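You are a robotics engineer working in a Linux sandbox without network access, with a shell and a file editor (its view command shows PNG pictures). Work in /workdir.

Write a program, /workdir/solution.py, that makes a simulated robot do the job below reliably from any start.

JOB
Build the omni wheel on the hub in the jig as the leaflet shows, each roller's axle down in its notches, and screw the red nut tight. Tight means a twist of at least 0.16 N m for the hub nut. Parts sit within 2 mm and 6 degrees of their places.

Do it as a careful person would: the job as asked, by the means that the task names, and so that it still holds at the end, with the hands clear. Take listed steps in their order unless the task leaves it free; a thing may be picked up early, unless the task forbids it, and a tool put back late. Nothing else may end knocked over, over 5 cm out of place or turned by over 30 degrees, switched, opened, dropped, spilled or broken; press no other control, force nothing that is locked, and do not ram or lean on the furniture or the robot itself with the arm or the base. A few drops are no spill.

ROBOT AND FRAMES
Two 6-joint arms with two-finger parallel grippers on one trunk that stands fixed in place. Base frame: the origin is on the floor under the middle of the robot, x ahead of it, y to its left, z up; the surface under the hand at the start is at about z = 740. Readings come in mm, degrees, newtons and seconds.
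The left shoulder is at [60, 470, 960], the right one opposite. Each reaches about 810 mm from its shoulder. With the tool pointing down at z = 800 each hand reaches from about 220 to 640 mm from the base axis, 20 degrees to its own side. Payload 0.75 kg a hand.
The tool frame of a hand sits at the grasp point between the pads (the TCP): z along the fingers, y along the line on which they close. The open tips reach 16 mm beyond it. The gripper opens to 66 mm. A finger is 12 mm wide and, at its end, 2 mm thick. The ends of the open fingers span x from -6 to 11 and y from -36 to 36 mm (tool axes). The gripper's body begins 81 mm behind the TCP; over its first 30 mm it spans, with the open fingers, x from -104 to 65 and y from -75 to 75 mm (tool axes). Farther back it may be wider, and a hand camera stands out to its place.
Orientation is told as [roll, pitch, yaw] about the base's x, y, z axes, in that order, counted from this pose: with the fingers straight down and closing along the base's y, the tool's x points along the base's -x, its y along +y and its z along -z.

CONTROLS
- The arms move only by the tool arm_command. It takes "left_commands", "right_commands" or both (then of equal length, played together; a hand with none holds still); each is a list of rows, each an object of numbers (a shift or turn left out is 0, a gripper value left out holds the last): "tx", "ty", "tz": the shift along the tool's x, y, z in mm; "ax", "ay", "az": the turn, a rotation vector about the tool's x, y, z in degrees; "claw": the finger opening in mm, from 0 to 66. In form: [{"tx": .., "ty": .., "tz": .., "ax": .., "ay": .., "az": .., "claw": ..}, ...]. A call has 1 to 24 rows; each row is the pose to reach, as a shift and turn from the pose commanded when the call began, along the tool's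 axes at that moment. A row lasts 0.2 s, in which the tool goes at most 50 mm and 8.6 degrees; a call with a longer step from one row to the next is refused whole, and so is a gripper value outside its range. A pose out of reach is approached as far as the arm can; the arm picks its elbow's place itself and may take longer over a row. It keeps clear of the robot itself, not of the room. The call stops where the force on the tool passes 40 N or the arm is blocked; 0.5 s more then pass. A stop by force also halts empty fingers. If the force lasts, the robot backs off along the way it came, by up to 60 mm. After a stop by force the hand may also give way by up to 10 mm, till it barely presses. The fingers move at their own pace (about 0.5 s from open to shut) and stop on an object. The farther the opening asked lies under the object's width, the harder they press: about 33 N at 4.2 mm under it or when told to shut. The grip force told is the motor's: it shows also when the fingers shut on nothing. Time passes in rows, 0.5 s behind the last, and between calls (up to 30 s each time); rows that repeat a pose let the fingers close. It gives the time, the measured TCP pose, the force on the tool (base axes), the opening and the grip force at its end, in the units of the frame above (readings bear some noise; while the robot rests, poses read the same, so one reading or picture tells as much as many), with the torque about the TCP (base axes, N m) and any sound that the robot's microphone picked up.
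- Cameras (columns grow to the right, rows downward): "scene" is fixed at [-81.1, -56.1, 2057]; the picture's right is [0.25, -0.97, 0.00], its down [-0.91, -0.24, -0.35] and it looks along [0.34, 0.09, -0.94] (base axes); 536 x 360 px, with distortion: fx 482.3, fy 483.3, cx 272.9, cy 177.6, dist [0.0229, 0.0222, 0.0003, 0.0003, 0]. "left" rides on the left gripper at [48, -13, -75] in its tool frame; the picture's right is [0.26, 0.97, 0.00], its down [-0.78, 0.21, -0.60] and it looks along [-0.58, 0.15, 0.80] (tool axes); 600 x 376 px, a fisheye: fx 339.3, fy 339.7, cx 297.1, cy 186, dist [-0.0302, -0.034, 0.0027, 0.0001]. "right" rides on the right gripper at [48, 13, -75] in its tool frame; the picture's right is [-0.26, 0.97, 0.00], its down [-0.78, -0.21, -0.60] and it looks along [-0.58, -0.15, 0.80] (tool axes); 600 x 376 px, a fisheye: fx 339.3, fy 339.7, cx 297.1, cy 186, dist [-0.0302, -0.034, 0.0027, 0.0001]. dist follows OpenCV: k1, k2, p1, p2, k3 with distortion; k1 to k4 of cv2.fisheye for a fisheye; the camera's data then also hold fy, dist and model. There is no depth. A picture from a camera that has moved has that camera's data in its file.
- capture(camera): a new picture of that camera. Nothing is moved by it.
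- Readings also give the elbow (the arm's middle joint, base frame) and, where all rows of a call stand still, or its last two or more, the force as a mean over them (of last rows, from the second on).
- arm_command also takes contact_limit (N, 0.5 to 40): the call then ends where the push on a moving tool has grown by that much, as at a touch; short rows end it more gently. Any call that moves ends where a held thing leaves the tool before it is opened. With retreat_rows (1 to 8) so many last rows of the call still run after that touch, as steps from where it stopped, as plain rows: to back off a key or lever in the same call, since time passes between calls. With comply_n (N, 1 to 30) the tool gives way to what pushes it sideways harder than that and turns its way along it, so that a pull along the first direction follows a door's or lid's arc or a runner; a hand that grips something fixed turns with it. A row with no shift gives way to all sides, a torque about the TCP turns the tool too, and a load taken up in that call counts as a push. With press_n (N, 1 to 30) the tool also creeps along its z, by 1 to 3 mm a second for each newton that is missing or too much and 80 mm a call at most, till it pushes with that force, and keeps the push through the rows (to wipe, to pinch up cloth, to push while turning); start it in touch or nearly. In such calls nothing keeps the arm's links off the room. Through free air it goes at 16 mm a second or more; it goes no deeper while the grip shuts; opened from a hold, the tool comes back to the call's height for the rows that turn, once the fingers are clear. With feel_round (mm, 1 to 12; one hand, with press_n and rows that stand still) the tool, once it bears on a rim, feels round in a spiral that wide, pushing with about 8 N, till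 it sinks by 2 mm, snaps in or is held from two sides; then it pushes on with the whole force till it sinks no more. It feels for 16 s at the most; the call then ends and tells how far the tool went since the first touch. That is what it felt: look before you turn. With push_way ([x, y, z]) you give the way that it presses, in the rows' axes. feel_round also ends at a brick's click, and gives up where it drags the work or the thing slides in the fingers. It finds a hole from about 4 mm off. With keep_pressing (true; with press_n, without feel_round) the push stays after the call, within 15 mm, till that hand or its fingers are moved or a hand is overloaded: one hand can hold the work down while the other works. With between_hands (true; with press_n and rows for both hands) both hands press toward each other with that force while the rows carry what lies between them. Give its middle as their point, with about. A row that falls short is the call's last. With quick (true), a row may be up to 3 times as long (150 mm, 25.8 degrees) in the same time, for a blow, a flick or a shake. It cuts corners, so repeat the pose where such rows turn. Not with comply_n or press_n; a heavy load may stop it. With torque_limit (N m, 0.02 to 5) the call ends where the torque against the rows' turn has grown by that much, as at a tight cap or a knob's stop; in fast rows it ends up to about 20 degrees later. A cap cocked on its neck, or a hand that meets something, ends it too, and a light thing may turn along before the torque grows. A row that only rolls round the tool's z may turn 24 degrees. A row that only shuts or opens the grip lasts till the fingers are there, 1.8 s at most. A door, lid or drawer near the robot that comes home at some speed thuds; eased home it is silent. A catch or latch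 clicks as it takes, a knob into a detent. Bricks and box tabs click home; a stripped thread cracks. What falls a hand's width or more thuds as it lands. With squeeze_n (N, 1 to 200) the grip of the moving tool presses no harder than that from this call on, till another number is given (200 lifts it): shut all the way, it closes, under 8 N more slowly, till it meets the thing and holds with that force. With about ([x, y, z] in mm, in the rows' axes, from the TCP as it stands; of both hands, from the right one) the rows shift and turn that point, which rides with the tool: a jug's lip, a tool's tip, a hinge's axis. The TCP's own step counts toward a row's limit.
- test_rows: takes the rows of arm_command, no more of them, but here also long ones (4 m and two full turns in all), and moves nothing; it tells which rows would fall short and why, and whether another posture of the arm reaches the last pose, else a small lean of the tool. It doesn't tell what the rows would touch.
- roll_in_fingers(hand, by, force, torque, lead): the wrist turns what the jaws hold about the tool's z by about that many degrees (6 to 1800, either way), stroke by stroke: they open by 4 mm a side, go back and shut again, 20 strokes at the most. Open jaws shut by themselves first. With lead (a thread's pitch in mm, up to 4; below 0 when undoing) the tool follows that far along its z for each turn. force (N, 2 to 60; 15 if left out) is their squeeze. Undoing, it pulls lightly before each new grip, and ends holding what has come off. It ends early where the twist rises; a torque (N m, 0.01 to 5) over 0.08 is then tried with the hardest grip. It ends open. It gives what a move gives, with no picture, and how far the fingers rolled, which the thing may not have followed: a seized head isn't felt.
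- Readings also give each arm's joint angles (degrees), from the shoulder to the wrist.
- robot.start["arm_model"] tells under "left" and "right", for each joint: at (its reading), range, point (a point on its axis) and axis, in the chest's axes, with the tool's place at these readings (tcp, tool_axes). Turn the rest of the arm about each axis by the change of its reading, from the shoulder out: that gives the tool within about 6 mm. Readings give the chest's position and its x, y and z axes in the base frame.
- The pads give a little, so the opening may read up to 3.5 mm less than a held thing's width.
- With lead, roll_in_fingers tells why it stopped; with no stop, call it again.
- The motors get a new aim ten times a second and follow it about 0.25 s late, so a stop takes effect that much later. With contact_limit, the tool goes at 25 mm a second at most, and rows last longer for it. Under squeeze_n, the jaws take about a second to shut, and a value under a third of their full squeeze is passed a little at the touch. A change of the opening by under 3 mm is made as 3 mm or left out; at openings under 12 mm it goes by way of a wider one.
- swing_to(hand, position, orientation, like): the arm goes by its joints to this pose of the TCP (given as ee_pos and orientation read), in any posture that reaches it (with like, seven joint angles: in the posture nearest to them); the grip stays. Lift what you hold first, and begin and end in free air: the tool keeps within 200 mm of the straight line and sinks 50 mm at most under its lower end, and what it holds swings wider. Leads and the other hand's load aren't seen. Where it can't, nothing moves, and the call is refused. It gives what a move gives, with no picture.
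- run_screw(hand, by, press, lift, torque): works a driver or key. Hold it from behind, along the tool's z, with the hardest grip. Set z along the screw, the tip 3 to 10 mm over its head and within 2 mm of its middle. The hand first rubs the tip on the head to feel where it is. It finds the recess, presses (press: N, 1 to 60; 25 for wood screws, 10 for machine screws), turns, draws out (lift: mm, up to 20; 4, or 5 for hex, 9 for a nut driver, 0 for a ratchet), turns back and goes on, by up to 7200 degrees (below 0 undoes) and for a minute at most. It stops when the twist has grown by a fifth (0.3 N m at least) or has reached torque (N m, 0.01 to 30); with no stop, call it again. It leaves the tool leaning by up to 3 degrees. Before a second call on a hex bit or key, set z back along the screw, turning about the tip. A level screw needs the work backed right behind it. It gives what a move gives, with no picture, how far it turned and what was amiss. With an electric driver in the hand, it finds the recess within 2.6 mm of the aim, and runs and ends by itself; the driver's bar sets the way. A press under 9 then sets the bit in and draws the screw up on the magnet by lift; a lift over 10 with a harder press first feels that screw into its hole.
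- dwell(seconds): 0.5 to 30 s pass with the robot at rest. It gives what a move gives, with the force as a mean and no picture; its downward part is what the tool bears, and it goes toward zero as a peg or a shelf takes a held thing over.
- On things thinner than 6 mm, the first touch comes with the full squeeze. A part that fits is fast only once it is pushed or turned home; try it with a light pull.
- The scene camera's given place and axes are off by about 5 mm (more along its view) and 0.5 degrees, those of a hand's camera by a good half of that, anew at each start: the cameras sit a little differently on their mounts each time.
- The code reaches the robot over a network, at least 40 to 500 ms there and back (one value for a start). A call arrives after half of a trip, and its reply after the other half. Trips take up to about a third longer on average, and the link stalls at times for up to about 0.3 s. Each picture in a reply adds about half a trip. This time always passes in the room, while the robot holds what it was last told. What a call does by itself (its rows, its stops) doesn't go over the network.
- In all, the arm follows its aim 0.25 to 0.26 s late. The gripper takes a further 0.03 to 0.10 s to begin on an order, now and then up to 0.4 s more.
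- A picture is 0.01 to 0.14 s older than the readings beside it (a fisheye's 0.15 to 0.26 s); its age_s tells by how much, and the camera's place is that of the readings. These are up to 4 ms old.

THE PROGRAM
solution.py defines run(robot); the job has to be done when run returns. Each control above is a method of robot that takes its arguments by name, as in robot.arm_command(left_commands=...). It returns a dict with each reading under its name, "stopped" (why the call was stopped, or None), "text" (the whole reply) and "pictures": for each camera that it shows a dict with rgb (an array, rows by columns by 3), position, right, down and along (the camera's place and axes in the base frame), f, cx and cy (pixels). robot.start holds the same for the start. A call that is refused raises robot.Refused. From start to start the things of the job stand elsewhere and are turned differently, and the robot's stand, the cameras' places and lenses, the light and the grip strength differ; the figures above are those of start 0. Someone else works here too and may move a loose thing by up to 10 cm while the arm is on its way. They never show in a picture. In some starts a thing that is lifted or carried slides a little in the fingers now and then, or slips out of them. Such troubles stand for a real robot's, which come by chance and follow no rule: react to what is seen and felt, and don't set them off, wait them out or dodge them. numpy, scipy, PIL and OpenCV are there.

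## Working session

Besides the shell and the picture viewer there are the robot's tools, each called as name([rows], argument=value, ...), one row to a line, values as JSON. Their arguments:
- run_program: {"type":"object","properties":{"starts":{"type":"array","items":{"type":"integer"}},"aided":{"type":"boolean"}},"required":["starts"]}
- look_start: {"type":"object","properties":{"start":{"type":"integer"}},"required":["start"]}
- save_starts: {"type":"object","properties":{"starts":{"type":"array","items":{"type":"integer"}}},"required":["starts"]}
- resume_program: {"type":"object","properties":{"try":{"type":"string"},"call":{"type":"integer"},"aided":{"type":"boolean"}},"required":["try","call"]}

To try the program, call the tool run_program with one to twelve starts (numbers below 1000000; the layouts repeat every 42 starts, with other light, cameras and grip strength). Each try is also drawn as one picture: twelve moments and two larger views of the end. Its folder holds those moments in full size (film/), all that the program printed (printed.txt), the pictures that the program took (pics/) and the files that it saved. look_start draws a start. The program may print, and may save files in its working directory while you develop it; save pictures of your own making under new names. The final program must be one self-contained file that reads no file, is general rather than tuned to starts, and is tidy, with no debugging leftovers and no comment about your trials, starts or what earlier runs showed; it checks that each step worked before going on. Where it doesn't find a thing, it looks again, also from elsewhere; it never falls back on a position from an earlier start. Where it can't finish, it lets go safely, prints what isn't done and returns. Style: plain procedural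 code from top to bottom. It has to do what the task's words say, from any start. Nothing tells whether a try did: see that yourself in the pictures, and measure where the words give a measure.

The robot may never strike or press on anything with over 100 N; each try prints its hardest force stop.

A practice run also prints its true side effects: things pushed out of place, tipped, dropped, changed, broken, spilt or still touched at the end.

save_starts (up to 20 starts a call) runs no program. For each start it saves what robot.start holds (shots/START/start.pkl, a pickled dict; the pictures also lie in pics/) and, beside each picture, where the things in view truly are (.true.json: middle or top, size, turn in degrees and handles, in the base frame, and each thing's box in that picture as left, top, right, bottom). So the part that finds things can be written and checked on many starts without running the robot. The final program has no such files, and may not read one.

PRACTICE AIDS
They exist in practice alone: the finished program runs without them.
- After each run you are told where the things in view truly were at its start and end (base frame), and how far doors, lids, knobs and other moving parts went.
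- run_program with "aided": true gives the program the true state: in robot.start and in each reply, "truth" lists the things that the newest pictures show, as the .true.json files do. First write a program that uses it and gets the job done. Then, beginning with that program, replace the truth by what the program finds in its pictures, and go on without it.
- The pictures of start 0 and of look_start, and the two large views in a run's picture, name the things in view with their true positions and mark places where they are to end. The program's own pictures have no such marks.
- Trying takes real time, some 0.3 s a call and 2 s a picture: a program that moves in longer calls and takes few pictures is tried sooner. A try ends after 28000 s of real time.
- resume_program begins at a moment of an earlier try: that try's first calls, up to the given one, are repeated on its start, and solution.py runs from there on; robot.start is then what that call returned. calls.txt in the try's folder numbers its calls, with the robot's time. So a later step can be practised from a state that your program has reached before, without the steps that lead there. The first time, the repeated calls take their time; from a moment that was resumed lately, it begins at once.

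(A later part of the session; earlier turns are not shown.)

```bash
cd /workdir && cat src/a_geom.py src/b_parts.py src/c_vision.py
```

```text
"""Builds the omni wheel on the hub in the jig: notched plate, eight rollers, star plate, nut.

The scene camera maps the table. Each part is then measured with a hand camera by fitting its
outline, taken, measured again in the fingers and lowered into place against a fresh measurement
of the wheel. Lengths are in mm, angles in degrees, and poses are 4 x 4 matrices.
"""
from types import SimpleNamespace

import cv2
import numpy as np
from numpy.linalg import inv, norm
from scipy.spatial import ConvexHull
from scipy.spatial.transform import Rotation

TABLE = 740.0
UP = np.array([0.0, 0.0, 1.0])
HANDS = ("left", "right")
SHOULDERS = {"left": np.array([60.0, 470.0, 960.0]), "right": np.array([60.0, -470.0, 960.0])}

job = SimpleNamespace()  # all that is known about the robot and the table during a run


class Trouble(Exception):
    """The job cannot be carried on."""


# ------------------------------------------------------------------ poses and solids

def pose(rotation=np.eye(3), place=(0, 0, 0)):
    frame = np.zeros(np.broadcast_shapes(np.shape(rotation)[:-2], np.shape(place)[:-1]) + (4, 4))
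    frame[..., :3, :3], frame[..., :3, 3], frame[..., 3, 3] = rotation, place, 1
    return frame


def shift(place):
    return pose(place=place)


def spin(axis, degrees):
    angles = np.radians(degrees)
    frame = pose(place=np.zeros(np.shape(angles) + (3,)))
    first, second = {"x": (1, 2), "y": (2, 0), "z": (0, 1)}[axis]
    frame[..., first, first] = frame[..., second, second] = np.cos(angles)
    frame[..., second, first], frame[..., first, second] = np.sin(angles), -np.sin(angles)
    return frame


def turn_between(first, second):
    """The rotation vector, in the outer axes, that turns the first pose into the second."""
    return Rotation.from_matrix(second[:3, :3] @ first[:3, :3].T).as_rotvec(degrees=True)


def turned(frame, vector):
    """The pose turned about its own origin by a rotation vector in the outer axes."""
    return pose(Rotation.from_rotvec(vector, degrees=True).as_matrix() @ frame[:3, :3], frame[:3, 3])


def placed(frame, points):
    offset = frame[..., None, :3, 3] if frame.ndim > 2 else frame[:3, 3]
    return points @ np.swapaxes(frame[..., :3, :3], -1, -2) + offset


def unit(vectors):
    return vectors / (norm(vectors, axis=-1, keepdims=True) + 1e-12)


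def grid(*axes):
    return np.stack(np.meshgrid(*axes, indexing="ij"), -1).reshape(-1, len(axes)).astype(float)


def spread(limit, step):
    return step * np.arange(-int(limit / step), int(limit / step) + 1)


def level(outline, z):
    return np.c_[np.array(outline, float), np.full(len(outline), z)]


def circle(radius, count=32, start=0.0):
    angles = np.radians(start) + np.linspace(0, 2 * np.pi, count, endpoint=False)
    return radius * np.c_[np.cos(angles), np.sin(angles)]


def oblong(x, y):
    return np.array([(x, y), (-x, y), (-x, -y), (x, -y)], float)


def loop(outline, z):
    return level(np.vstack([outline, outline[:1]]), z)


def uprights(outline, low, high):
    return list(np.stack([level(outline, low), level(outline, high)], 1))


def solid(*corners):
    """A convex body as (planes, corners); the planes' values are negative inside it."""
    corners = np.vstack(corners).astype(float)
    return np.unique(ConvexHull(corners).equations.round(5), axis=0), corners


def prism(outline, low, high):
    return solid(level(outline, low), level(outline, high))


def solids_at(frame, solids):
    back = inv(frame)
    return [(planes @ back, placed(frame, corners)) for planes, corners in solids]


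def hidden(points, eye, solids, slack):
    """Which points the solids, each shrunk by slack, hide from the eye."""
    covered = np.zeros(len(points), bool)
    for planes, _ in solids:
        rate = (eye - points) @ planes[:, :3].T + 1e-9
        crossing = -(points @ planes[:, :3].T + planes[:, 3] + slack) / rate
        covered |= np.where(rate < 0, crossing, 0).max(1).clip(0) < np.where(rate > 0, crossing, 1).min(1).clip(None, 1)
    return covered


def clearance(tools, points, solids, enough):
    """For each tool pose, how far the points that ride on it stay from the solids, up to enough.

    Points far behind the finger tips lie far apart, so they count as balls.
    """
    radii = np.interp(points[:, 2], (-81, -20), (9, 0))
    cloud = placed(tools, points).reshape(-1, 3)
    order = np.argsort(cloud[:, 2])
    x, y, z = cloud[order].T.copy()
    gaps = np.full(len(cloud), enough + 9.0)
    for planes, corners in solids:
        low, high = corners.min(0) - enough - 9, corners.max(0) + enough + 9
        end = np.searchsorted(z, high[2])
        near = order[:end][(x[:end] > low[0]) & (x[:end] < high[0]) & (y[:end] > low[1]) & (y[:end] < high[1])]
        gaps[near] = np.minimum(gaps[near], (planes[:, :3] @ cloud[near].T + planes[:, 3:]).max(0))
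    return (gaps.reshape(len(tools), len(points)) - radii).min(1).clip(None, enough)


def traced(lines, step=2.0):
    """Points along the polylines, with the direction of the line at each."""
    starts = np.vstack([line[:-1] for line in lines])
    spans = np.vstack([np.diff(line, axis=0) for line in lines])
    counts = np.maximum(1, np.round(norm(spans, axis=1) / step)).astype(int)
    which = np.repeat(np.arange(len(starts)), counts)
    shares = np.concatenate([(np.arange(count) + 0.5) / count for count in counts])
    return starts[which] + shares[:, None] * spans[which], unit(spans)[which]


# ------------------------------------------------------------------ the parts and the gripper
# The origin of the hub, a plate or the nut is the middle of its underside; a plate's x points
# through a pocket. The origin of a roller is its middle, and its y is the axle.

FLANGE_TOP, SHANK_TOP, STUD_TOP = 31.8, 62.8, 75.7
NOTCHED_HEIGHT, STAR_HEIGHT, NUT_HEIGHT = 14.6, 16.0, 14.5
SEAT = (50.0, 0.0, 11.5)  # the middle of a roller whose axle is down in the notches
BARREL = np.array([(-10.6, 10.25), (-9.85, 11.05), (-7.5, 11.4), (-5, 11.65), (-2.5, 11.8), (0, 11.85),
                   (2.5, 11.8), (5, 11.65), (7.5, 11.4), (9.85, 11.05), (10.6, 10.25)])  # (y, radius)
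TIP = 15.3  # the finger tips along the tool's z
TIPS = np.array([3.3, 0.0, TIP])  # the point midway between them, in the tool's axes
TIPS_DOWN = spin("y", 180) @ shift(-TIPS)  # the tool pointing down with that point at the origin


def part(name, lines, solids, **more):
    edges = traced(lines)
    usual = dict(radius=max((norm(corners[:, :2], axis=1).max() for _, corners in solids), default=0),
                 edges=lambda eye: edges, dark=False, rough_grasps=[], lift=0.0, axis=2, least_share=0.55, viewing=80,
                 doubt=(15, 15, 15, 5, 5, 8), doubt_in_hand=(4, 4, 4, 5, 5, 5))
    return SimpleNamespace(name=name, solids=solids, **{**usual, **more})


def make_grasps(poses, width):
    """Tool poses in a part's own axes, each with the part's width between the fingers."""
    return np.array([(tool, width) for tool in poses], [("pose", float, (4, 4)), ("width", float)])


def boss_grasps(height, yaws, width):
    """Grasps that take a round boss of this height by its sides, at several leans."""
    return make_grasps([shift(UP * (height + 5 * np.sin(np.radians(abs(lean))))) @ spin("z", yaw) @ spin("y", lean) @ TIPS_DOWN
                        for yaw in yaws for lean in range(-45, 50, 5)], width)


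def with_mirror(half):
    """The outline of a plate's arm from its half; the arm's middle lies at 22.5 degrees."""
    half = np.array(half, float)
    return np.vstack([half, (half @ np.array([[1, 1], [1, -1]]) / np.sqrt(2))[::-1]])


def on_arm(x):
    return x, x * np.tan(np.pi / 8)


def make_plate(name, arm_lines, arm_solids, height):
    """A plate from one of its eight arms: a disc with a round boss and a square hole."""
    turns = spin("z", np.arange(0, 360, 45))
    lines = [placed(turn, line) for turn in turns for line in arm_lines]
    lines += [loop(circle(17), height), loop(circle(17), 3.7), loop(oblong(8.15, 8.15), height)]
    solids = [body for turn in turns for body in solids_at(turn, arm_solids)]
    solids += [prism(circle(40.2, 8, 22.5), 0, 3.7), prism(circle(17, 24), 0, height)]
    return part(name, lines, solids, height=height, twins=turns[::2], bulk=prism(circle(61, 16), 0, height),
                grasps=boss_grasps(height - 8.5, range(0, 90, 10), 34), yaws=range(0, 90, 5),
                shell=np.vstack([level(circle(radius, 24), z) for radius in (20, 40, 60) for z in (0, height)]))


def make_notched_plate():
    top, side = NOTCHED_HEIGHT, 11.75
    inner = with_mirror([(33.9, side), (46.4, side), on_arm(46.4)])
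    outer = with_mirror([on_arm(53.75), (53.75, side), (58.4, side), on_arm(55.5)])
    stop = with_mirror([(48, 17), (52.5, 17), on_arm(52.5)])
    foot = with_mirror([(37.2, side), (58.4, side), on_arm(55.5)])
    floor = with_mirror([(48, side), (52.5, side)])
    pocket = np.array([(37.2, -side), (37.2, side)])
    lines = [loop(inner, top), level(outer, top), level(stop, top), level(foot, 0), level(pocket, 0), level(pocket, 3.7),
             level(floor[:2], 9.8), level(floor[2:], 9.8), *uprights(outer[[2, 5]], 0, top), *uprights(inner[[0, 5]], 3.7, top)]
    solids = [prism(inner, 0, top), prism(outer[:4], 0, top), prism(outer[4:], 0, top), prism(stop, 0, top),
              prism(np.vstack([inner, outer]), 0, 9.4)]
    return make_plate("notched plate", lines, solids, top)


def make_star_plate():
    arm = with_mirror([(37.2, 12.05), (58.5, 12.05), on_arm(55.45)])
    lines = [level(np.vstack([(37.2, -12.05), arm]), z) for z in (0, 3.85)]
    return make_plate("star plate", lines, [prism(arm, 0, 3.85)], STAR_HEIGHT)


def make_hub():
    base, block, shank, chamfer = oblong(39.8, 49.65), oblong(21.95, 21.95), oblong(8.05, 8.05), oblong(6.1, 6.1)
    lines = [loop(base, 0), loop(base, 4.7), loop(block, 4.7), loop(block, 26), *uprights(block, 4.7, 26),
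             loop(circle(23.65), FLANGE_TOP), loop(shank, FLANGE_TOP), loop(shank, 60.2), *uprights(shank, FLANGE_TOP, 60.2),
             loop(chamfer, SHANK_TOP), loop(circle(4.05, 16), STUD_TOP)]
    lines += [loop(circle(3.3, 12) + bolt, 6.9) for bolt in oblong(30.1, 40.2)]
    solids = [prism(base, 0, 4.7), prism(block, 0, 26), prism(circle(23.65, 24), 26, FLANGE_TOP),
              solid(level(shank, 0), level(shank, 60.2), level(chamfer, SHANK_TOP)),
              solid(level(circle(5, 12), 0), level(circle(5, 12), STUD_TOP - 1), level(circle(4.05, 12), STUD_TOP))]
    return part("hub", lines, solids, least_share=0.45)


def make_nut():
    """A knurled disc on a narrow collar."""
    lines = [loop(circle(16, 64), NUT_HEIGHT), loop(circle(16, 64), 5.1), loop(circle(5.45, 32), NUT_HEIGHT)]
    bulk = prism(circle(16, 24), 0, NUT_HEIGHT)
    return part("nut", lines, [prism(circle(16, 32), 5.1, NUT_HEIGHT)], twins=spin("z", np.arange(0, 360, 10)), bulk=bulk,
                grasps=boss_grasps(4.0, [0], 32), shell=bulk[1], yaws=[0], viewing=50, least_share=0.62,
                doubt=(15, 15, 15, 3, 3, 0.01), doubt_in_hand=(3, 3, 3, 3, 3, 0.01))


def make_hub_top():
    """What shows of the hub above a plate."""
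    shank = oblong(8.05, 8.05)
    lines = [loop(shank, 60.2), *uprights(shank, 46, 60.2), loop(oblong(6.1, 6.1), SHANK_TOP), loop(circle(4.05, 16), STUD_TOP)]
    return part("hub top", lines, make_hub().solids)


def barrel_outline(eye, ends=True):
    """The silhouette of a roller as the eye sees it: both flanks and the rims of its ends."""
    y, radius = BARREL[1:-1].T
    bearing, distance = np.arctan2(eye[2], eye[0]), np.hypot(eye[0], eye[2])
    graze = np.arccos(np.clip((radius + np.gradient(radius, y) * (eye[1] - y)) / distance, -1, 1))
    lines = [np.c_[radius * np.cos(bearing + side * graze), y, radius * np.sin(bearing + side * graze)] for side in (1, -1)]
    for end, (rim, shoulder) in ((-1, BARREL[:2]), (1, BARREL[:-3:-1])) if ends else ():
        beyond = end * (eye[1] - rim[0])
        y, radius = shoulder if abs(beyond) > distance else rim
        angles = bearing + np.pi * (beyond > 0) + np.linspace(-1.25, 1.25, 17)
        lines.append(np.c_[radius * np.cos(angles), np.full(17, y), radius * np.sin(angles)])
    return traced(lines, 1.2)


def make_roller():
    """A barrel on a thin axle. It is seated when held across the barrel; the rough grasps only serve to shift it."""
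    def rings(profile, count):
        return np.vstack([level(circle(radius, count), y)[:, [0, 2, 1]] for y, radius in profile])

    def rough(yaws, leans, height, width):
        return make_grasps([spin("z", yaw) @ spin("y", lean) @ shift(UP * height) @ TIPS_DOWN
                            for yaw, lean in grid(yaws, np.outer((1, -1), leans).ravel())], width)

    body, axle = solid(rings(BARREL[[0, 2, 8, 10]], 16)), solid(rings([(-16.5, 1.5), (16.5, 1.5)], 6))
    across = [spin("z", 90) @ spin("y", lean) @ shift((-lean / 25, 0, -4)) @ TIPS_DOWN for lean in range(-50, 55, 5)]
    aslant = rough((25, 40, 55, 72, 108, 125, 140, 155), range(20, 60, 5), -2, 28.5)
    by_the_ends = rough((-22, -11, 0, 11, 22), (30, 40, 50), 4.5, 24.5)
    rolls = spin("y", np.arange(0, 360, 5))
    return part("roller", [axle[1]], [axle, body], edges=barrel_outline, dark=True, lift=12.0, axis=1,
                twins=np.vstack([rolls, rolls @ spin("z", 180)]), bulk=prism(circle(16, 12), -12, 12),
                grasps=make_grasps(across, 24), rough_grasps=[aslant, by_the_ends],
                shell=np.vstack([body[1], axle[1]]), yaws=range(0, 180, 12), viewing=50, least_share=0.6,
                doubt=(15, 15, 15, 3, 0.01, 15), doubt_in_hand=(0.7, 3, 3, 2, 0.01, 1))


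def finger_section(opening, side, back):
    """The corners of a finger's cross-section, this far back from its tip."""
    far, near = -1.35 - 0.353 * back, 8.5 + 0.198 * back
    inner, outer = opening / 2 + 0.096 * back, opening / 2 + 1.7 + 0.436 * back
    return level([(far, side * inner), (near, side * inner), (near, side * outer), (far, side * outer)], TIP - back)


def finger_solids(opening):
    """The fingers and their mounts, which hide part of a hand's picture."""
    fingers = [solid(finger_section(opening, side, 0), finger_section(opening, side, 96)) for side in (1, -1)]
    mounts = [prism(oblong(25, 12) + (2, side * (opening / 2 + 18)), -81, -47) for side in (1, -1)]
    return fingers + mounts


def finger_edges(opening):
    """The edges of the fingers that the hand's own camera sees."""
    lines = []
    for side in (1, -1):
        def edge(corner, *backs):
            return np.array([finger_section(opening, side, back)[corner] for back in backs])
        lines += [finger_section(opening, side, 0)[:2], edge(0, 1.5, 45), edge(1, 10, 30), edge(2, 2, 28)]
    return part("fingers", lines, [])


def gripper_points(opening):
    """Points on the fingers and in their rail, the camera and the housings, for keeping them clear of things."""
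    backs = (0, 1.5, 3, 5, 7.5, 10, 14, 19, 25, 32, 40, 50, 62, 78)
    sections = [finger_section(opening, side, back) for side in (1, -1) for back in backs]
    fingers = [traced([np.vstack([section, section[:1]])], 6 + (TIP - section[0, 2]) / 8)[0] for section in sections]
    boxes = [((-20, 20), (-75, 75), (-104, -81)), ((45, 65), (-25, 25), (-93, -70)),
             ((-104, -57), (-24, 24), (-136, -96)), ((-35, 25), (-30, 30), (-180, -122))]
    body = [grid(*[np.linspace(low, high, 2 + (high - low) // 21) for low, high in box]) for box in boxes]
    return np.vstack(sections + fingers + body)


HUB, HUB_TOP, NOTCHED, STAR = make_hub(), make_hub_top(), make_notched_plate(), make_star_plate()
NUT, ROLLER = make_nut(), make_roller()
FLANKS = SimpleNamespace(**{**vars(ROLLER), "edges": lambda eye: barrel_outline(eye, ends=False)})  # of a seated roller


# ------------------------------------------------------------------ finding outlines in pictures

def camera_pose(picture):
    axes = np.c_[picture["right"], picture["down"], picture["along"]]
    return pose(Rotation.from_matrix(axes).as_matrix(), picture["position"])


def make_view(picture, camera, blockers=()):
    """A picture with the pose of its camera and the solids that are in its way."""
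    rgb = picture["rgb"].astype(np.float32)
    return SimpleNamespace(lens=picture, camera=camera, rgb=rgb, smooth=cv2.GaussianBlur(rgb, (0, 0), 0.7),
                           blockers=list(blockers))


def project(view, points):
    lens, k = view.lens, view.lens["dist"]
    x, y, z = np.moveaxis(placed(inv(view.camera), points), -1, 0)
    off_axis = np.hypot(x, y) + 1e-9
    angle = np.minimum(np.arctan2(off_axis, z), 1.3)
    if lens["model"] == "fisheye":
        scale = angle * np.polyval([k[3], k[2], k[1], k[0], 1], angle ** 2) / off_axis
    else:
        scale = np.tan(angle) * np.polyval([k[4], k[1], k[0], 1], np.minimum(np.tan(angle) ** 2, 1)) / off_axis
    return np.stack([lens["cx"] + lens["f"] * scale * x, lens["cy"] + lens["fy"] * scale * y], -1)


def sampled(image, pixels):
    pixels = pixels.astype(np.float32)
    return cv2.remap(image, pixels[..., 0], pixels[..., 1], cv2.INTER_LINEAR)


def in_picture(view, pixels):
    return (pixels > 5).all(1) & (pixels < np.array(view.rgb.shape[1::-1]) - 6).all(1)


def visible_edges(view, model, frame, blockers):
    """The model's edge points that show in the view, their pixels, and the edges' normals there."""
    eye = view.camera[:3, 3]
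    points, tangents = model.edges(placed(inv(frame), eye))
    world = placed(frame, points)
    pixels = project(view, world)
    normals = unit(project(view, placed(frame, points + 0.1 * tangents)) - pixels)[:, ::-1] * (1, -1)
    if model.dark:
        normals *= np.sign(((pixels - project(view, frame[:3, 3])) * normals).sum(1))[:, None]
    keep = np.flatnonzero(in_picture(view, pixels))
    keep = keep[~hidden(world[keep], eye, view.blockers, -1.2)]
    keep = keep[~hidden(world[keep], eye, blockers, -0.4)]
    keep = keep[~hidden(world[keep], eye, solids_at(frame, model.solids), 0.5 if model.dark else 0.15)]
    return points[keep], pixels[keep], normals[keep]


def nearest_edges(view, pixels, normals, reach, dark):
    """How far along each normal the picture has an edge, and whether it has one within reach."""
    steps = spread(reach + 1, 0.5)
    line = pixels[:, None] + steps[:, None] * normals[:, None]
    along = (normals[:, ::-1] * (1, -1))[:, None]
    colours = sum(sampled(view.smooth, line + side * along) for side in (-1, 0, 1)) / 3
    change = colours[:, 2:] - colours[:, :-2]
    slope = change.sum(2).clip(0) / np.sqrt(3) if dark else norm(change, axis=2)
    strength = slope / np.sqrt(4 * colours[:, 1:-1].mean(2) + 32)
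    before, here, after = slope[:, :-2], slope[:, 1:-1], slope[:, 2:]
    peaks = np.where((here >= before) & (here >= after), strength[:, 1:-1], 0)
    steps = steps[2:-2]
    best = np.arange(len(pixels)), (np.sqrt(peaks.clip(0, 1)) * np.exp(-0.5 * (steps / reach) ** 2)).argmax(1)
    between = 0.25 * (before - after)[best] / np.minimum((before - 2 * here + after)[best], -1e-6)
    return steps[best[1]] + between.clip(-0.25, 0.25), peaks[best] > 0.18


def fit(view, model, guess, blockers, doubt, reaches=(6, 4, 3, 2, 2)):
    """Moves the guessed pose until the model's edges lie on the picture's.

    doubt tells how far the guess may be off, along and about its own axes. The result holds the
    pose, the number of edge points that agree with the picture and their share of those in view.
    """
    def moved(values):
        return guess @ pose(Rotation.from_rotvec(values[3:], degrees=True).as_matrix(), values[:3])

    values, pull = np.zeros(6), np.diag(1 / np.square(np.array(doubt, float)))
    for reach in reaches:
        points, pixels, normals = visible_edges(view, model, moved(values), blockers)
        if len(points) < 10:
            return SimpleNamespace(pose=guess, count=0, share=0.0)
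        offsets, found = nearest_edges(view, pixels, normals, reach, model.dark)
        slopes = np.stack([((project(view, placed(moved(values + 0.01 * axis), points)) - pixels) * normals).sum(1) / 0.01
                           for axis in np.eye(6)], 1)
        change = np.zeros(6)
        for scale in np.geomspace(reach / 2, reach / 5, 6):
            weights = found / (1 + ((slopes @ change - offsets) / scale) ** 2)
            change = np.linalg.solve(slopes.T * weights @ slopes + pull, slopes.T @ (weights * offsets) - pull @ values)
        values = values + change
    agree = found & (abs(slopes @ change - offsets) < 0.8)
    return SimpleNamespace(pose=moved(values), count=int(agree.sum()), share=float(agree.mean()))


def edge_directions(image, dark, blur):
    """A complex picture of the edges' directions; doubled angles unless the dark side counts."""
    tone = cv2.GaussianBlur(np.sqrt(image + 8), (0, 0), 0.8)
    slope = (cv2.Sobel(tone, cv2.CV_32F, 1, 0) + 1j * cv2.Sobel(tone, cv2.CV_32F, 0, 1)) / 8
    if dark:
        field = slope.sum(2) / (abs(slope.sum(2)) + 0.8)
    else:
        field = (slope ** 2).sum(2) / ((abs(slope) ** 2).sum(2) + 0.03)
    return cv2.GaussianBlur(np.dstack([field.real, field.imag]).astype(np.float32), (0, 0), blur)


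def search(view, model, guesses, shifts, blockers, doubt, tries=4, blur=2.0):
    """Slides each guessed pose over the shifts, fits the most promising ones and gives the best."""
    field = edge_directions(view.rgb, model.dark, blur)
    ranked = []
    for guess in guesses:
        points, _, normals = visible_edges(view, model, guess, blockers)
        if len(points) < 10:
            continue
        some = slice(None, None, 1 + len(points) // 200)
        way = (normals[some] @ (1, 1j)) ** (1 if model.dark else 2)
        met = sampled(field, project(view, placed(guess, points[some]) + shifts[:, None]))
        scores = (met[..., 0] * way.real + met[..., 1] * way.imag).mean(1)
        for _ in range(2):
            best = shifts[scores.argmax()]
            ranked.append((scores.max(), shift(best) @ guess))
            scores[norm((shifts - best)[:, :2], axis=1) < 6] = -1
    ranked.sort(key=lambda entry: -entry[0])
    fits = [fit(view, model, frame, blockers, doubt, (3 * blur, 6, 4, 3, 2, 2)) for _, frame in ranked[:tries]]
    return max(fits, key=lambda result: result.share * result.count ** 0.3,
               default=SimpleNamespace(pose=guesses[0], count=0, share=0.0))


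def blackness(view, frame, blockers):
    """The share of a roller's outline along which the picture is black inside and lighter outside."""
    _, pixels, normals = visible_edges(view, ROLLER, frame, blockers)
    inside, outside = sampled(view.smooth, np.array([pixels - 7 * normals, pixels + 7 * normals]))
    outside = outside.mean(1)
    return (inside.max(1) < np.minimum(0.45 * np.percentile(outside, 75), 0.8 * outside)).mean()


def in_sight(view, points, blockers):
    eye = view.camera[:3, 3]
    return points[in_picture(view, project(view, points)) & ~hidden(points, eye, view.blockers, -1.5) & ~hidden(points, eye, blockers, 0)]


def axle_contrast(view, frame, blockers):
    """How clearly, from 0 to 1, the picture shows the ends of the axle of a roller at frame."""
    points = in_sight(view, placed(frame, grid([0], (-15, -13.5, 13.5, 15), [0])), blockers + solids_at(frame, ROLLER.solids[1:]))
    if not len(points):
        return 0.5
    across = unit(np.cross(frame[:3, 1], view.camera[:3, 3] - frame[:3, 3]))
    light = sampled(view.smooth, project(view, points[:, None] + spread(3, 0.25)[:, None] * across)).mean(2)
    ridge = abs(light[:, 3:-3] - (light[:, :-6] + light[:, 6:]) / 2).max(1)
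    return np.mean(np.minimum(ridge / (0.12 * light.max(1) + 5), 1))


def bleached(view):
    """The view with all that has a colour made light, so that only black stands out."""
    colour = ((np.ptp(view.smooth, axis=2) / (view.smooth.max(2) + 15) - 0.22) / 0.1).clip(0, 1)[..., None]
    light = 0.6 * np.percentile(view.smooth.mean(2), 80)
    return make_view({**view.lens, "rgb": view.rgb + colour * (light - view.rgb).clip(0)}, view.camera, view.blockers)


def confirm_roller(view, first, height, blockers):
    """The best fit of a roller near a first one; its outline is nearly square, and dark neighbours blur it."""
    def merit(seen):
        axle = axle_contrast(view, seen.pose, blockers)
        if seen.count <= 18 or axle < 0.45 or blackness(view, seen.pose, blockers) < (0.35 if axle > 0.7 else 0.78):
            return 0.0
        return seen.share + 0.4 * axle - 0.008 * abs(seen.pose[2, 3] - height)

    fits, sight = [first], first.pose[:3, 3] - view.camera[:3, 3]
    for picture in (view, bleached(view)) if merit(first) < 1.2 else ():
        for yaw, rise in grid((0, 90), (-8, 0, 8)):
            start = shift(sight * (height + rise - first.pose[2, 3]) / sight[2]) @ first.pose
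            fits.append(search(picture, ROLLER, [turned(start, UP * (yaw + more)) for more in spread(30, 10)],
                               grid(spread(5, 1), spread(5, 1), [0]), blockers, ROLLER.doubt, tries=1, blur=1.0))
    best = max(fits, key=merit)
    return best if merit(best) else SimpleNamespace(pose=first.pose, count=0, share=0.0)
```

```bash
cd /workdir && cat src/d_survey.py src/e_motion.py
```

```text
# ------------------------------------------------------------------ the map of the table

CELL = 2.0
MAP_X, MAP_Y = np.arange(140, 900, CELL), np.arange(-660, 660, CELL)
MAP = grid(MAP_X, MAP_Y).reshape(len(MAP_X), len(MAP_Y), 2)


def from_above(view, height):
    """The picture spread out on the map at this height, in units of the table top's colour."""
    top = sampled(view.rgb, project(view, np.dstack([MAP, np.full(MAP.shape[:2], TABLE + height)])))
    middle = top[(abs(MAP[..., 0] - 470) < 150) & (abs(MAP[..., 1]) < 300)] + 1
    middle = np.log(middle[middle.mean(1) > 0.5 * np.percentile(middle.mean(1), 80)])
    tints = (middle - middle.mean(1, keepdims=True))[::20]
    commonest = tints[(norm(tints[:, None] - tints[::4], axis=2) < 0.02).sum(1).argmax()]
    usual = np.exp(np.median(middle[norm(middle - middle.mean(1, keepdims=True) - commonest, axis=1) < 0.03], 0))
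    return top / usual


def colours_of(top):
    """Masks for the colours that tell the things on the table apart."""
    light = top.mean(2)
    red, green, blue = np.moveaxis(top, 2, 0) / (3 * light + 0.05)
    yellow = (green - blue > 0.2) & (red - green < 0.2)
    return SimpleNamespace(blue=blue - red > 0.17, yellow=yellow, red=(red - green > 0.27) & ~yellow,
                           dark=(light < 0.42) & (np.ptp(top, axis=2) < 0.17),
                           tan=(red - blue > 0.11) & (red - green < 0.15) & ~yellow & (light > 0.5),
                           white=top.min(2) > 1.13, grey=(abs(red - blue) < 0.06) & (light > 0.55) & (light < 1.2))


def share_within(mask, inner, outer):
    """For each cell, the mean of the mask over a ring around it."""
    radius = np.hypot(*np.meshgrid(*[spread(outer, CELL)] * 2))
    ring = ((radius >= inner) & (radius <= outer)).astype(np.float32)
    return cv2.filter2D(mask.astype(np.float32), -1, ring / ring.sum())


def peaks_of(scores, least, apart, count):
    scores, found = cv2.GaussianBlur(scores.astype(np.float32), (0, 0), 1), []
    while len(found) < count and scores.max() > least:
        found.append(MAP[np.unravel_index(scores.argmax(), scores.shape)])
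        scores[norm(MAP - found[-1], axis=2) < apart] = 0
    return found


def large_patches(mask, trim, share=1.0):
    """The connected parts of the mask that have this share of the largest one's size; thin bits do not count."""
    brush = cv2.getStructuringElement(cv2.MORPH_ELLIPSE, (int(trim / CELL) | 1,) * 2)
    labels = cv2.connectedComponents(cv2.morphologyEx(mask.astype(np.uint8), cv2.MORPH_OPEN, brush))[1]
    sizes = np.bincount(labels.ravel(), minlength=2)
    return (labels > 0) & (sizes[labels] >= share * sizes[1:].max())


def filled_hull(mask):
    filled = np.zeros(mask.shape, np.uint8)
    if mask.any():
        cv2.fillConvexPoly(filled, cv2.convexHull(cv2.findNonZero(mask.astype(np.uint8))), 1)
    return filled > 0


def leaflet_solids(sheet):
    """The leaflet as a wedge that stands on the sheet's near edge and leans back."""
    outline = cv2.approxPolyDP(cv2.convexHull(MAP[sheet].astype(np.float32)), 6, True)[:, 0].astype(float)
    sides = [side for side in zip(outline, np.roll(outline, 1, 0)) if abs(side[0][1] - side[1][1]) > 200]
    if not sides:
        return []
    foot = np.array(min(sides, key=lambda side: side[0][0] + side[1][0]))
    back = unit(foot[0] - foot[1])[::-1] * (1, -1)
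    back *= np.sign(back[0])
    return [solid(level(foot, TABLE), level(foot + 200 * back, TABLE), level(foot + 115 * back, TABLE + 270))]


def map_table(view):
    """Notes the bare table top, the parts board and the leaflet; gives the area where parts may lie."""
    colours = colours_of(from_above(view, 3))
    sheet = filled_hull(large_patches(colours.white & (MAP[..., 0] > 450), 8))
    area = filled_hull(large_patches(colours.grey & ~sheet, 24, 0.15)) & ~sheet
    board = large_patches(colours_of(from_above(view, 9)).tan & area, 16)
    job.board = []
    if board.sum() * CELL ** 2 > 12000:
        job.board = [prism(cv2.boxPoints(cv2.minAreaRect(MAP[board].astype(np.float32))), TABLE - 20, TABLE + 9)]
    job.fixtures = [prism(oblong(900, 900), TABLE - 200, TABLE)] + job.board + (leaflet_solids(sheet) if sheet.any() else [])
    job.room = CELL * cv2.distanceTransform((colours.grey & area).astype(np.uint8), cv2.DIST_L2, 5)
    return area


def floor_under(place):
    on_board = any((planes @ (*place[:2], TABLE, 1)).max() < 0 for planes, _ in job.board)
    return TABLE + 9 * on_board


def spot_hubs(view, area):
    """Poses at which the scene picture may show the hub, the likeliest first."""
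    top = from_above(view, 20)
    colours = colours_of(top)
    other = colours.blue | colours.yellow | colours.red | colours.dark | ~area
    detail = np.minimum(norm(np.gradient(top.mean(2)), axis=0), 0.06) / 0.06
    scores = share_within(detail, 0, 34) - 2 * share_within(other, 0, 38)
    fits = [search(view, HUB, shift((*place, TABLE)) @ spin("z", np.arange(0, 180, 7.5)), grid(spread(24, 2), spread(24, 2), [0]),
                   [], (10, 10, 0.5, 0.2, 0.2, 10), tries=2, blur=0.8) for place in peaks_of(scores, 0.1, 60, 4)]
    return [result.pose for result in sorted(fits, key=lambda result: -result.share)]


def spot_parts(view, area):
    """The loose parts that the scene picture seems to show, as (model, place), the likeliest first."""
    low, high = colours_of(from_above(view, 6)), colours_of(from_above(view, 12))
    plain = low.grey | low.tan
    nearness = np.interp(norm(MAP - job.hub.pose[:2, 3], axis=2), (370, 420, 470, 480), (1, 0.6, 0.5, 0))
    nearness *= np.minimum(*[norm(MAP - shoulder[:2], axis=2) for shoulder in SHOULDERS.values()]) < 810
    spotted = []
    for model, mask, inner, outer, count in ((NOTCHED, low.blue, 48, 68, 2), (STAR, low.yellow, 48, 68, 2),
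                                             (NUT, low.red, 15, 24, 3), (ROLLER, high.dark, 11, 24, 11)):
        around = share_within(plain, outer, outer + 8)
        scores = (share_within(mask, 0, inner) - 0.5 * share_within(mask, outer, outer + 8)) * (around > 0.4) * area * nearness
        spotted += [(model, np.r_[place, floor_under(place) + model.lift]) for place in peaks_of(scores, 0.3, 1.8 * inner, count)]
    return spotted


# ------------------------------------------------------------------ moving the arms
# Each arm has three poses: its aim (what the motors are told), its reading, and its true pose,
# which is the reading corrected by what the hand's camera last saw of the hub or the wheel.

UPPER_ARM, FOREARM, HAND_LENGTH = 305.94, 300.0, 199.7
FINGERS_DOWN = np.diag([-1.0, 1.0, -1.0])
TRUNK = [prism(oblong(300, 700) - (112, 0), TABLE, 838)]  # the slab that carries the arms, with a margin


def tool_at(hand, joints):
    """The tool's pose for waist, shoulder, elbow, and the wrist's roll, pitch and roll."""
    waist, shoulder, elbow, roll, pitch, twist = np.moveaxis(np.asarray(joints, float), -1, 0)
    return (shift(SHOULDERS[hand]) @ spin("z", waist) @ spin("y", shoulder) @ shift(UP * UPPER_ARM) @ spin("y", elbow)
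            @ shift(UP * FOREARM) @ spin("z", roll) @ spin("y", pitch) @ spin("z", twist) @ shift(UP * HAND_LENGTH))


def joints_for(hand, tool, straightest=0.0):
    """The joints that give the tool's pose; out of reach, the elbow stays at its straightest."""
    x, y, z = np.moveaxis(tool[..., :3, 3] - HAND_LENGTH * tool[..., :3, 2] - SHOULDERS[hand], -1, 0)
    bend = (x * x + y * y + z * z - UPPER_ARM ** 2 - FOREARM ** 2) / (2 * UPPER_ARM * FOREARM)
    elbow = np.arccos(np.clip(bend, -1, np.cos(np.radians(straightest))))
    shoulder = np.arctan2(np.hypot(x, y), z) - np.arctan2(FOREARM * np.sin(elbow), UPPER_ARM + FOREARM * np.cos(elbow))
    waist, shoulder, elbow = np.degrees([np.arctan2(y, x), shoulder, elbow])
    wrist = spin("y", -shoulder - elbow) @ spin("z", -waist) @ tool
    angles = np.degrees([np.arctan2(wrist[..., 1, 2], wrist[..., 0, 2]), np.arccos(wrist[..., 2, 2].clip(-1, 1)),
                         np.arctan2(wrist[..., 2, 1], -wrist[..., 2, 0])])
    return np.stack([waist, shoulder, elbow, *angles], -1)


def as_true(hand, reading):
    arm = job.arms[hand]
    return pose(arm.turn @ reading[..., :3, :3], reading[..., :3, 3] + arm.offset)


def as_read(hand, true):
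    arm = job.arms[hand]
    return pose(arm.turn.T @ true[..., :3, :3], true[..., :3, 3] - arm.offset)


def tool_now(hand):
    return as_true(hand, job.arms[hand].reading)


def note_readings(reply):
    for hand, arm in job.arms.items():
        angles = Rotation.from_euler("xyz", reply[hand + "_orientation"], degrees=True)
        arm.reading = pose(angles.as_matrix() @ FINGERS_DOWN, reply[hand + "_ee_pos"])
        arm.opening, arm.force = reply[hand + "_gripper_width"], np.array(reply[hand + "_force"])
    return reply


def with_sag(hand, joints, rising):
    """The aim at which the soft arm comes to these joints; its shoulder lags most while it rises."""
    reach = norm((tool_at(hand, joints)[:3, 3] - SHOULDERS[hand])[:2])
    shoulder = 0.15 + 0.0035 * reach if rising else 0.0006 * reach
    return tool_at(hand, joints - np.array([0, shoulder, 0.5, 0, 0, 0]))


def swing(hand, aim):
    """Moves by the joints in free air; this also fixes the aim that later rows count from."""
    angles = Rotation.from_matrix(aim[:3, :3] @ FINGERS_DOWN).as_euler("xyz", degrees=True)
    note_readings(job.robot.swing_to(hand=hand, position=aim[:3, 3].tolist(), orientation=angles.tolist()))
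    job.arms[hand].aim = aim


def stay(hand):
    """Sets the aim to where the arm is, which lets go of any push; close to the trunk, the hand backs off first."""
    arm = job.arms[hand]
    try:
        swing(hand, with_sag(hand, joints_for(hand, arm.reading, 12), False))
    except job.robot.Refused:
        note_readings(job.robot.arm_command(**{hand + "_commands": [{"tz": -20}, {"tz": -45}]}))
        swing(hand, with_sag(hand, joints_for(hand, arm.reading, 12), False))


def send(hand, aims, claw=None, **options):
    """Plays the aims as rows and tells whether they ran to their end."""
    arm = job.arms[hand]
    path, last = [], arm.aim
    for aim in aims:
        step, turn = aim[:3, 3] - last[:3, 3], turn_between(last, aim)
        count = max(1, int(np.ceil(max(norm(step) / 45, norm(turn) / 7))))
        path += [shift(step * share) @ turned(last, turn * share) for share in np.arange(1, count + 1) / count]
        last = aim
    for first in range(0, len(path), 24):
        rows = []
        for aim in path[first:first + 24]:
            change = inv(arm.aim) @ aim
            values = np.r_[change[:3, 3], Rotation.from_matrix(change[:3, :3]).as_rotvec(degrees=True)]
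            rows.append(dict(zip(("tx", "ty", "tz", "ax", "ay", "az"), values.tolist())))
            if claw is not None:
                rows[-1]["claw"] = float(claw)
        reply = note_readings(job.robot.arm_command(**{hand + "_commands": rows}, **options))
        arm.aim, arm.stopped = aim, reply["stopped"] or ""
        if reply["stopped"] or "out of reach" in reply["text"]:
            stay(hand)
            return False
    return True


def follow(hand, path, claw=None, **options):
    """Takes the tool through true poses, allowing for the arm's sag."""
    joints = joints_for(hand, np.array([job.arms[hand].reading, *as_read(hand, np.array(path))]), 13)
    rising = np.diff(joints[:, 1]) < -0.05
    job.arms[hand].sway = 0
    return send(hand, [with_sag(hand, *step) for step in zip(joints[1:], rising)], claw, **options)


def move_straight(hand, step, claw=None):
    """A straight move that begins gently, for leaving a tight place."""
    shares = np.linspace(0, 1, 3 + int(norm(step) / 8))[1:] ** 1.5
    return follow(hand, shift(shares[:, None] * step) @ tool_now(hand), claw)


def nudge(hand, step):
    """Shifts the aim by a small step without turning it; a sideways reversal first takes up the waist's friction."""
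    arm = job.arms[hand]
    sideways = np.cross(UP, arm.reading[:3, 3] - SHOULDERS[hand])
    sway = step @ unit(sideways)
    if abs(sway) > 0.25:
        step = step + (np.sign(sway) - arm.sway) * 0.0017 * sideways
        arm.sway = np.sign(sway)
    return send(hand, [shift(step) @ arm.aim])


def obstacles(hand, but=None, give=0.0):
    """The solids of the trunk and of all on the table; loose rollers, which can be pushed aside, count as smaller by give."""
    solids = job.fixtures + solids_at(shift(job.arms[hand].offset), TRUNK)
    for thing in job.things:
        if thing is not but and all(thing is not arm.held for arm in job.arms.values()):
            shrink = (0, 0, 0, give * (thing.model is ROLLER and not thing.fitted))
            bodies = solids_at(thing.pose, thing.model.solids if thing.measured else [thing.model.bulk])
            solids += [(planes + shrink, corners) for planes, corners in bodies]
    return solids


def travel(hand, goal, claw=None):
    """Goes to a true pose over whatever is in the way, no higher than needed, and arrives from above."""
    arm = job.arms[hand]
    start = tool_now(hand)
    ends = joints_for(hand, np.array([arm.reading, as_read(hand, goal)]), 13)
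    count = 4 * int(np.ceil(max(abs(ends[1] - ends[0]) / (3.2, 4, 7, 6.5, 6.5, 6.5)) + 1e-3))
    path = as_true(hand, tool_at(hand, np.linspace(*ends, count + 1)))
    path[:, 2, 3] = np.linspace(start[2, 3], goal[2, 3], count + 1)

    points = np.vstack([gripper_points(opening) for opening in {arm.opening, claw or arm.opening}])
    if arm.held:
        points = np.vstack([points, placed(arm.in_hand, arm.held.model.shell)])
    lifts = np.arange(0, 200, 10)
    gaps = clearance((shift(lifts[:, None, None] * UP) @ path).reshape(-1, 4, 4), points, obstacles(hand), 18).reshape(len(lifts), -1)
    run = np.r_[0, np.cumsum(norm(np.diff(placed(path, points[::10]), axis=0), axis=2).max(1))]
    wanted = np.minimum(np.minimum(gaps[0, 0] + 0.4 * run, gaps[0, -1] + 0.4 * (run[-1] - run)), 17) - 0.5
    needed = lifts[(gaps < wanted).sum(0).clip(None, len(lifts) - 1)]
    needed = (needed - 0.7 * (abs(run - run[:, None]) - 25).clip(0)).max(1)

    route = shift(needed[:, None] * UP) @ path
    route = [*route[0 if needed[0] > 3 else 4:-1:4], shift(UP * max(needed[-1], 9)) @ goal, shift(UP * 4) @ goal, goal, goal]
    arm.parked = False
    return follow(hand, route, claw)


def park_pose(hand, waist=45):
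    return tool_at(hand, (waist if hand == "left" else -waist, -25, 120, 0, 85, 0))


def park(hand):
    """Takes the hand up and aside, out of the other's way and out of the scene camera's view."""
    if not job.arms[hand].parked:
        travel(hand, as_true(hand, park_pose(hand)))
        job.arms[hand].parked = True


def use(hand):
    park("left" if hand == "right" else "right")


def lead_point(hand):
    """Where the origin of the hand's load is; with no load, the point between the finger tips."""
    arm = job.arms[hand]
    return placed(tool_now(hand), arm.in_hand[:3, 3] if arm.held else TIPS)


def glide(hand, goal, way, until, stride=3.5, steer=0.6, push=6):
    """Steps the lead point along the way toward its goal, until it is that far short of it.

    Each step corrects the drift across the way, toward and away from the shoulder only gently, as
    the elbow jumps when it reverses. A point that is held up is pushed with some newtons and then
    relieved. The result is how far short it ended.
    """
    arm = job.arms[hand]
    outward = unit((goal - SHOULDERS[hand]) * (1, 1, 0))
    lag, free = 0.0, np.clip(arm.force[2], 3, 6)
    for _ in range(30):
        here = lead_point(hand)
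        short = (goal - here) @ way
        if short < until + 0.8 or lag > 3 + push or lag > 3 and arm.force[2] > free + push:
            break
        step = min(stride, short - until)
        across = steer * (goal - here - short * way)
        across -= (across @ outward - np.clip(across @ outward, -0.3 * step, 0.3 * step)) * outward
        if not nudge(hand, step * way + across):
            lag = 0.0
            break
        lag = max(0.0, lag + step + (here - lead_point(hand)) @ way)
    if lag > 6 or lag > 3 and arm.force[2] > free + 3:
        nudge(hand, -lag * way)
    return float((goal - lead_point(hand)) @ way)


def set_claw(hand, opening, **options):
    send(hand, [job.arms[hand].aim], opening, **options)
```

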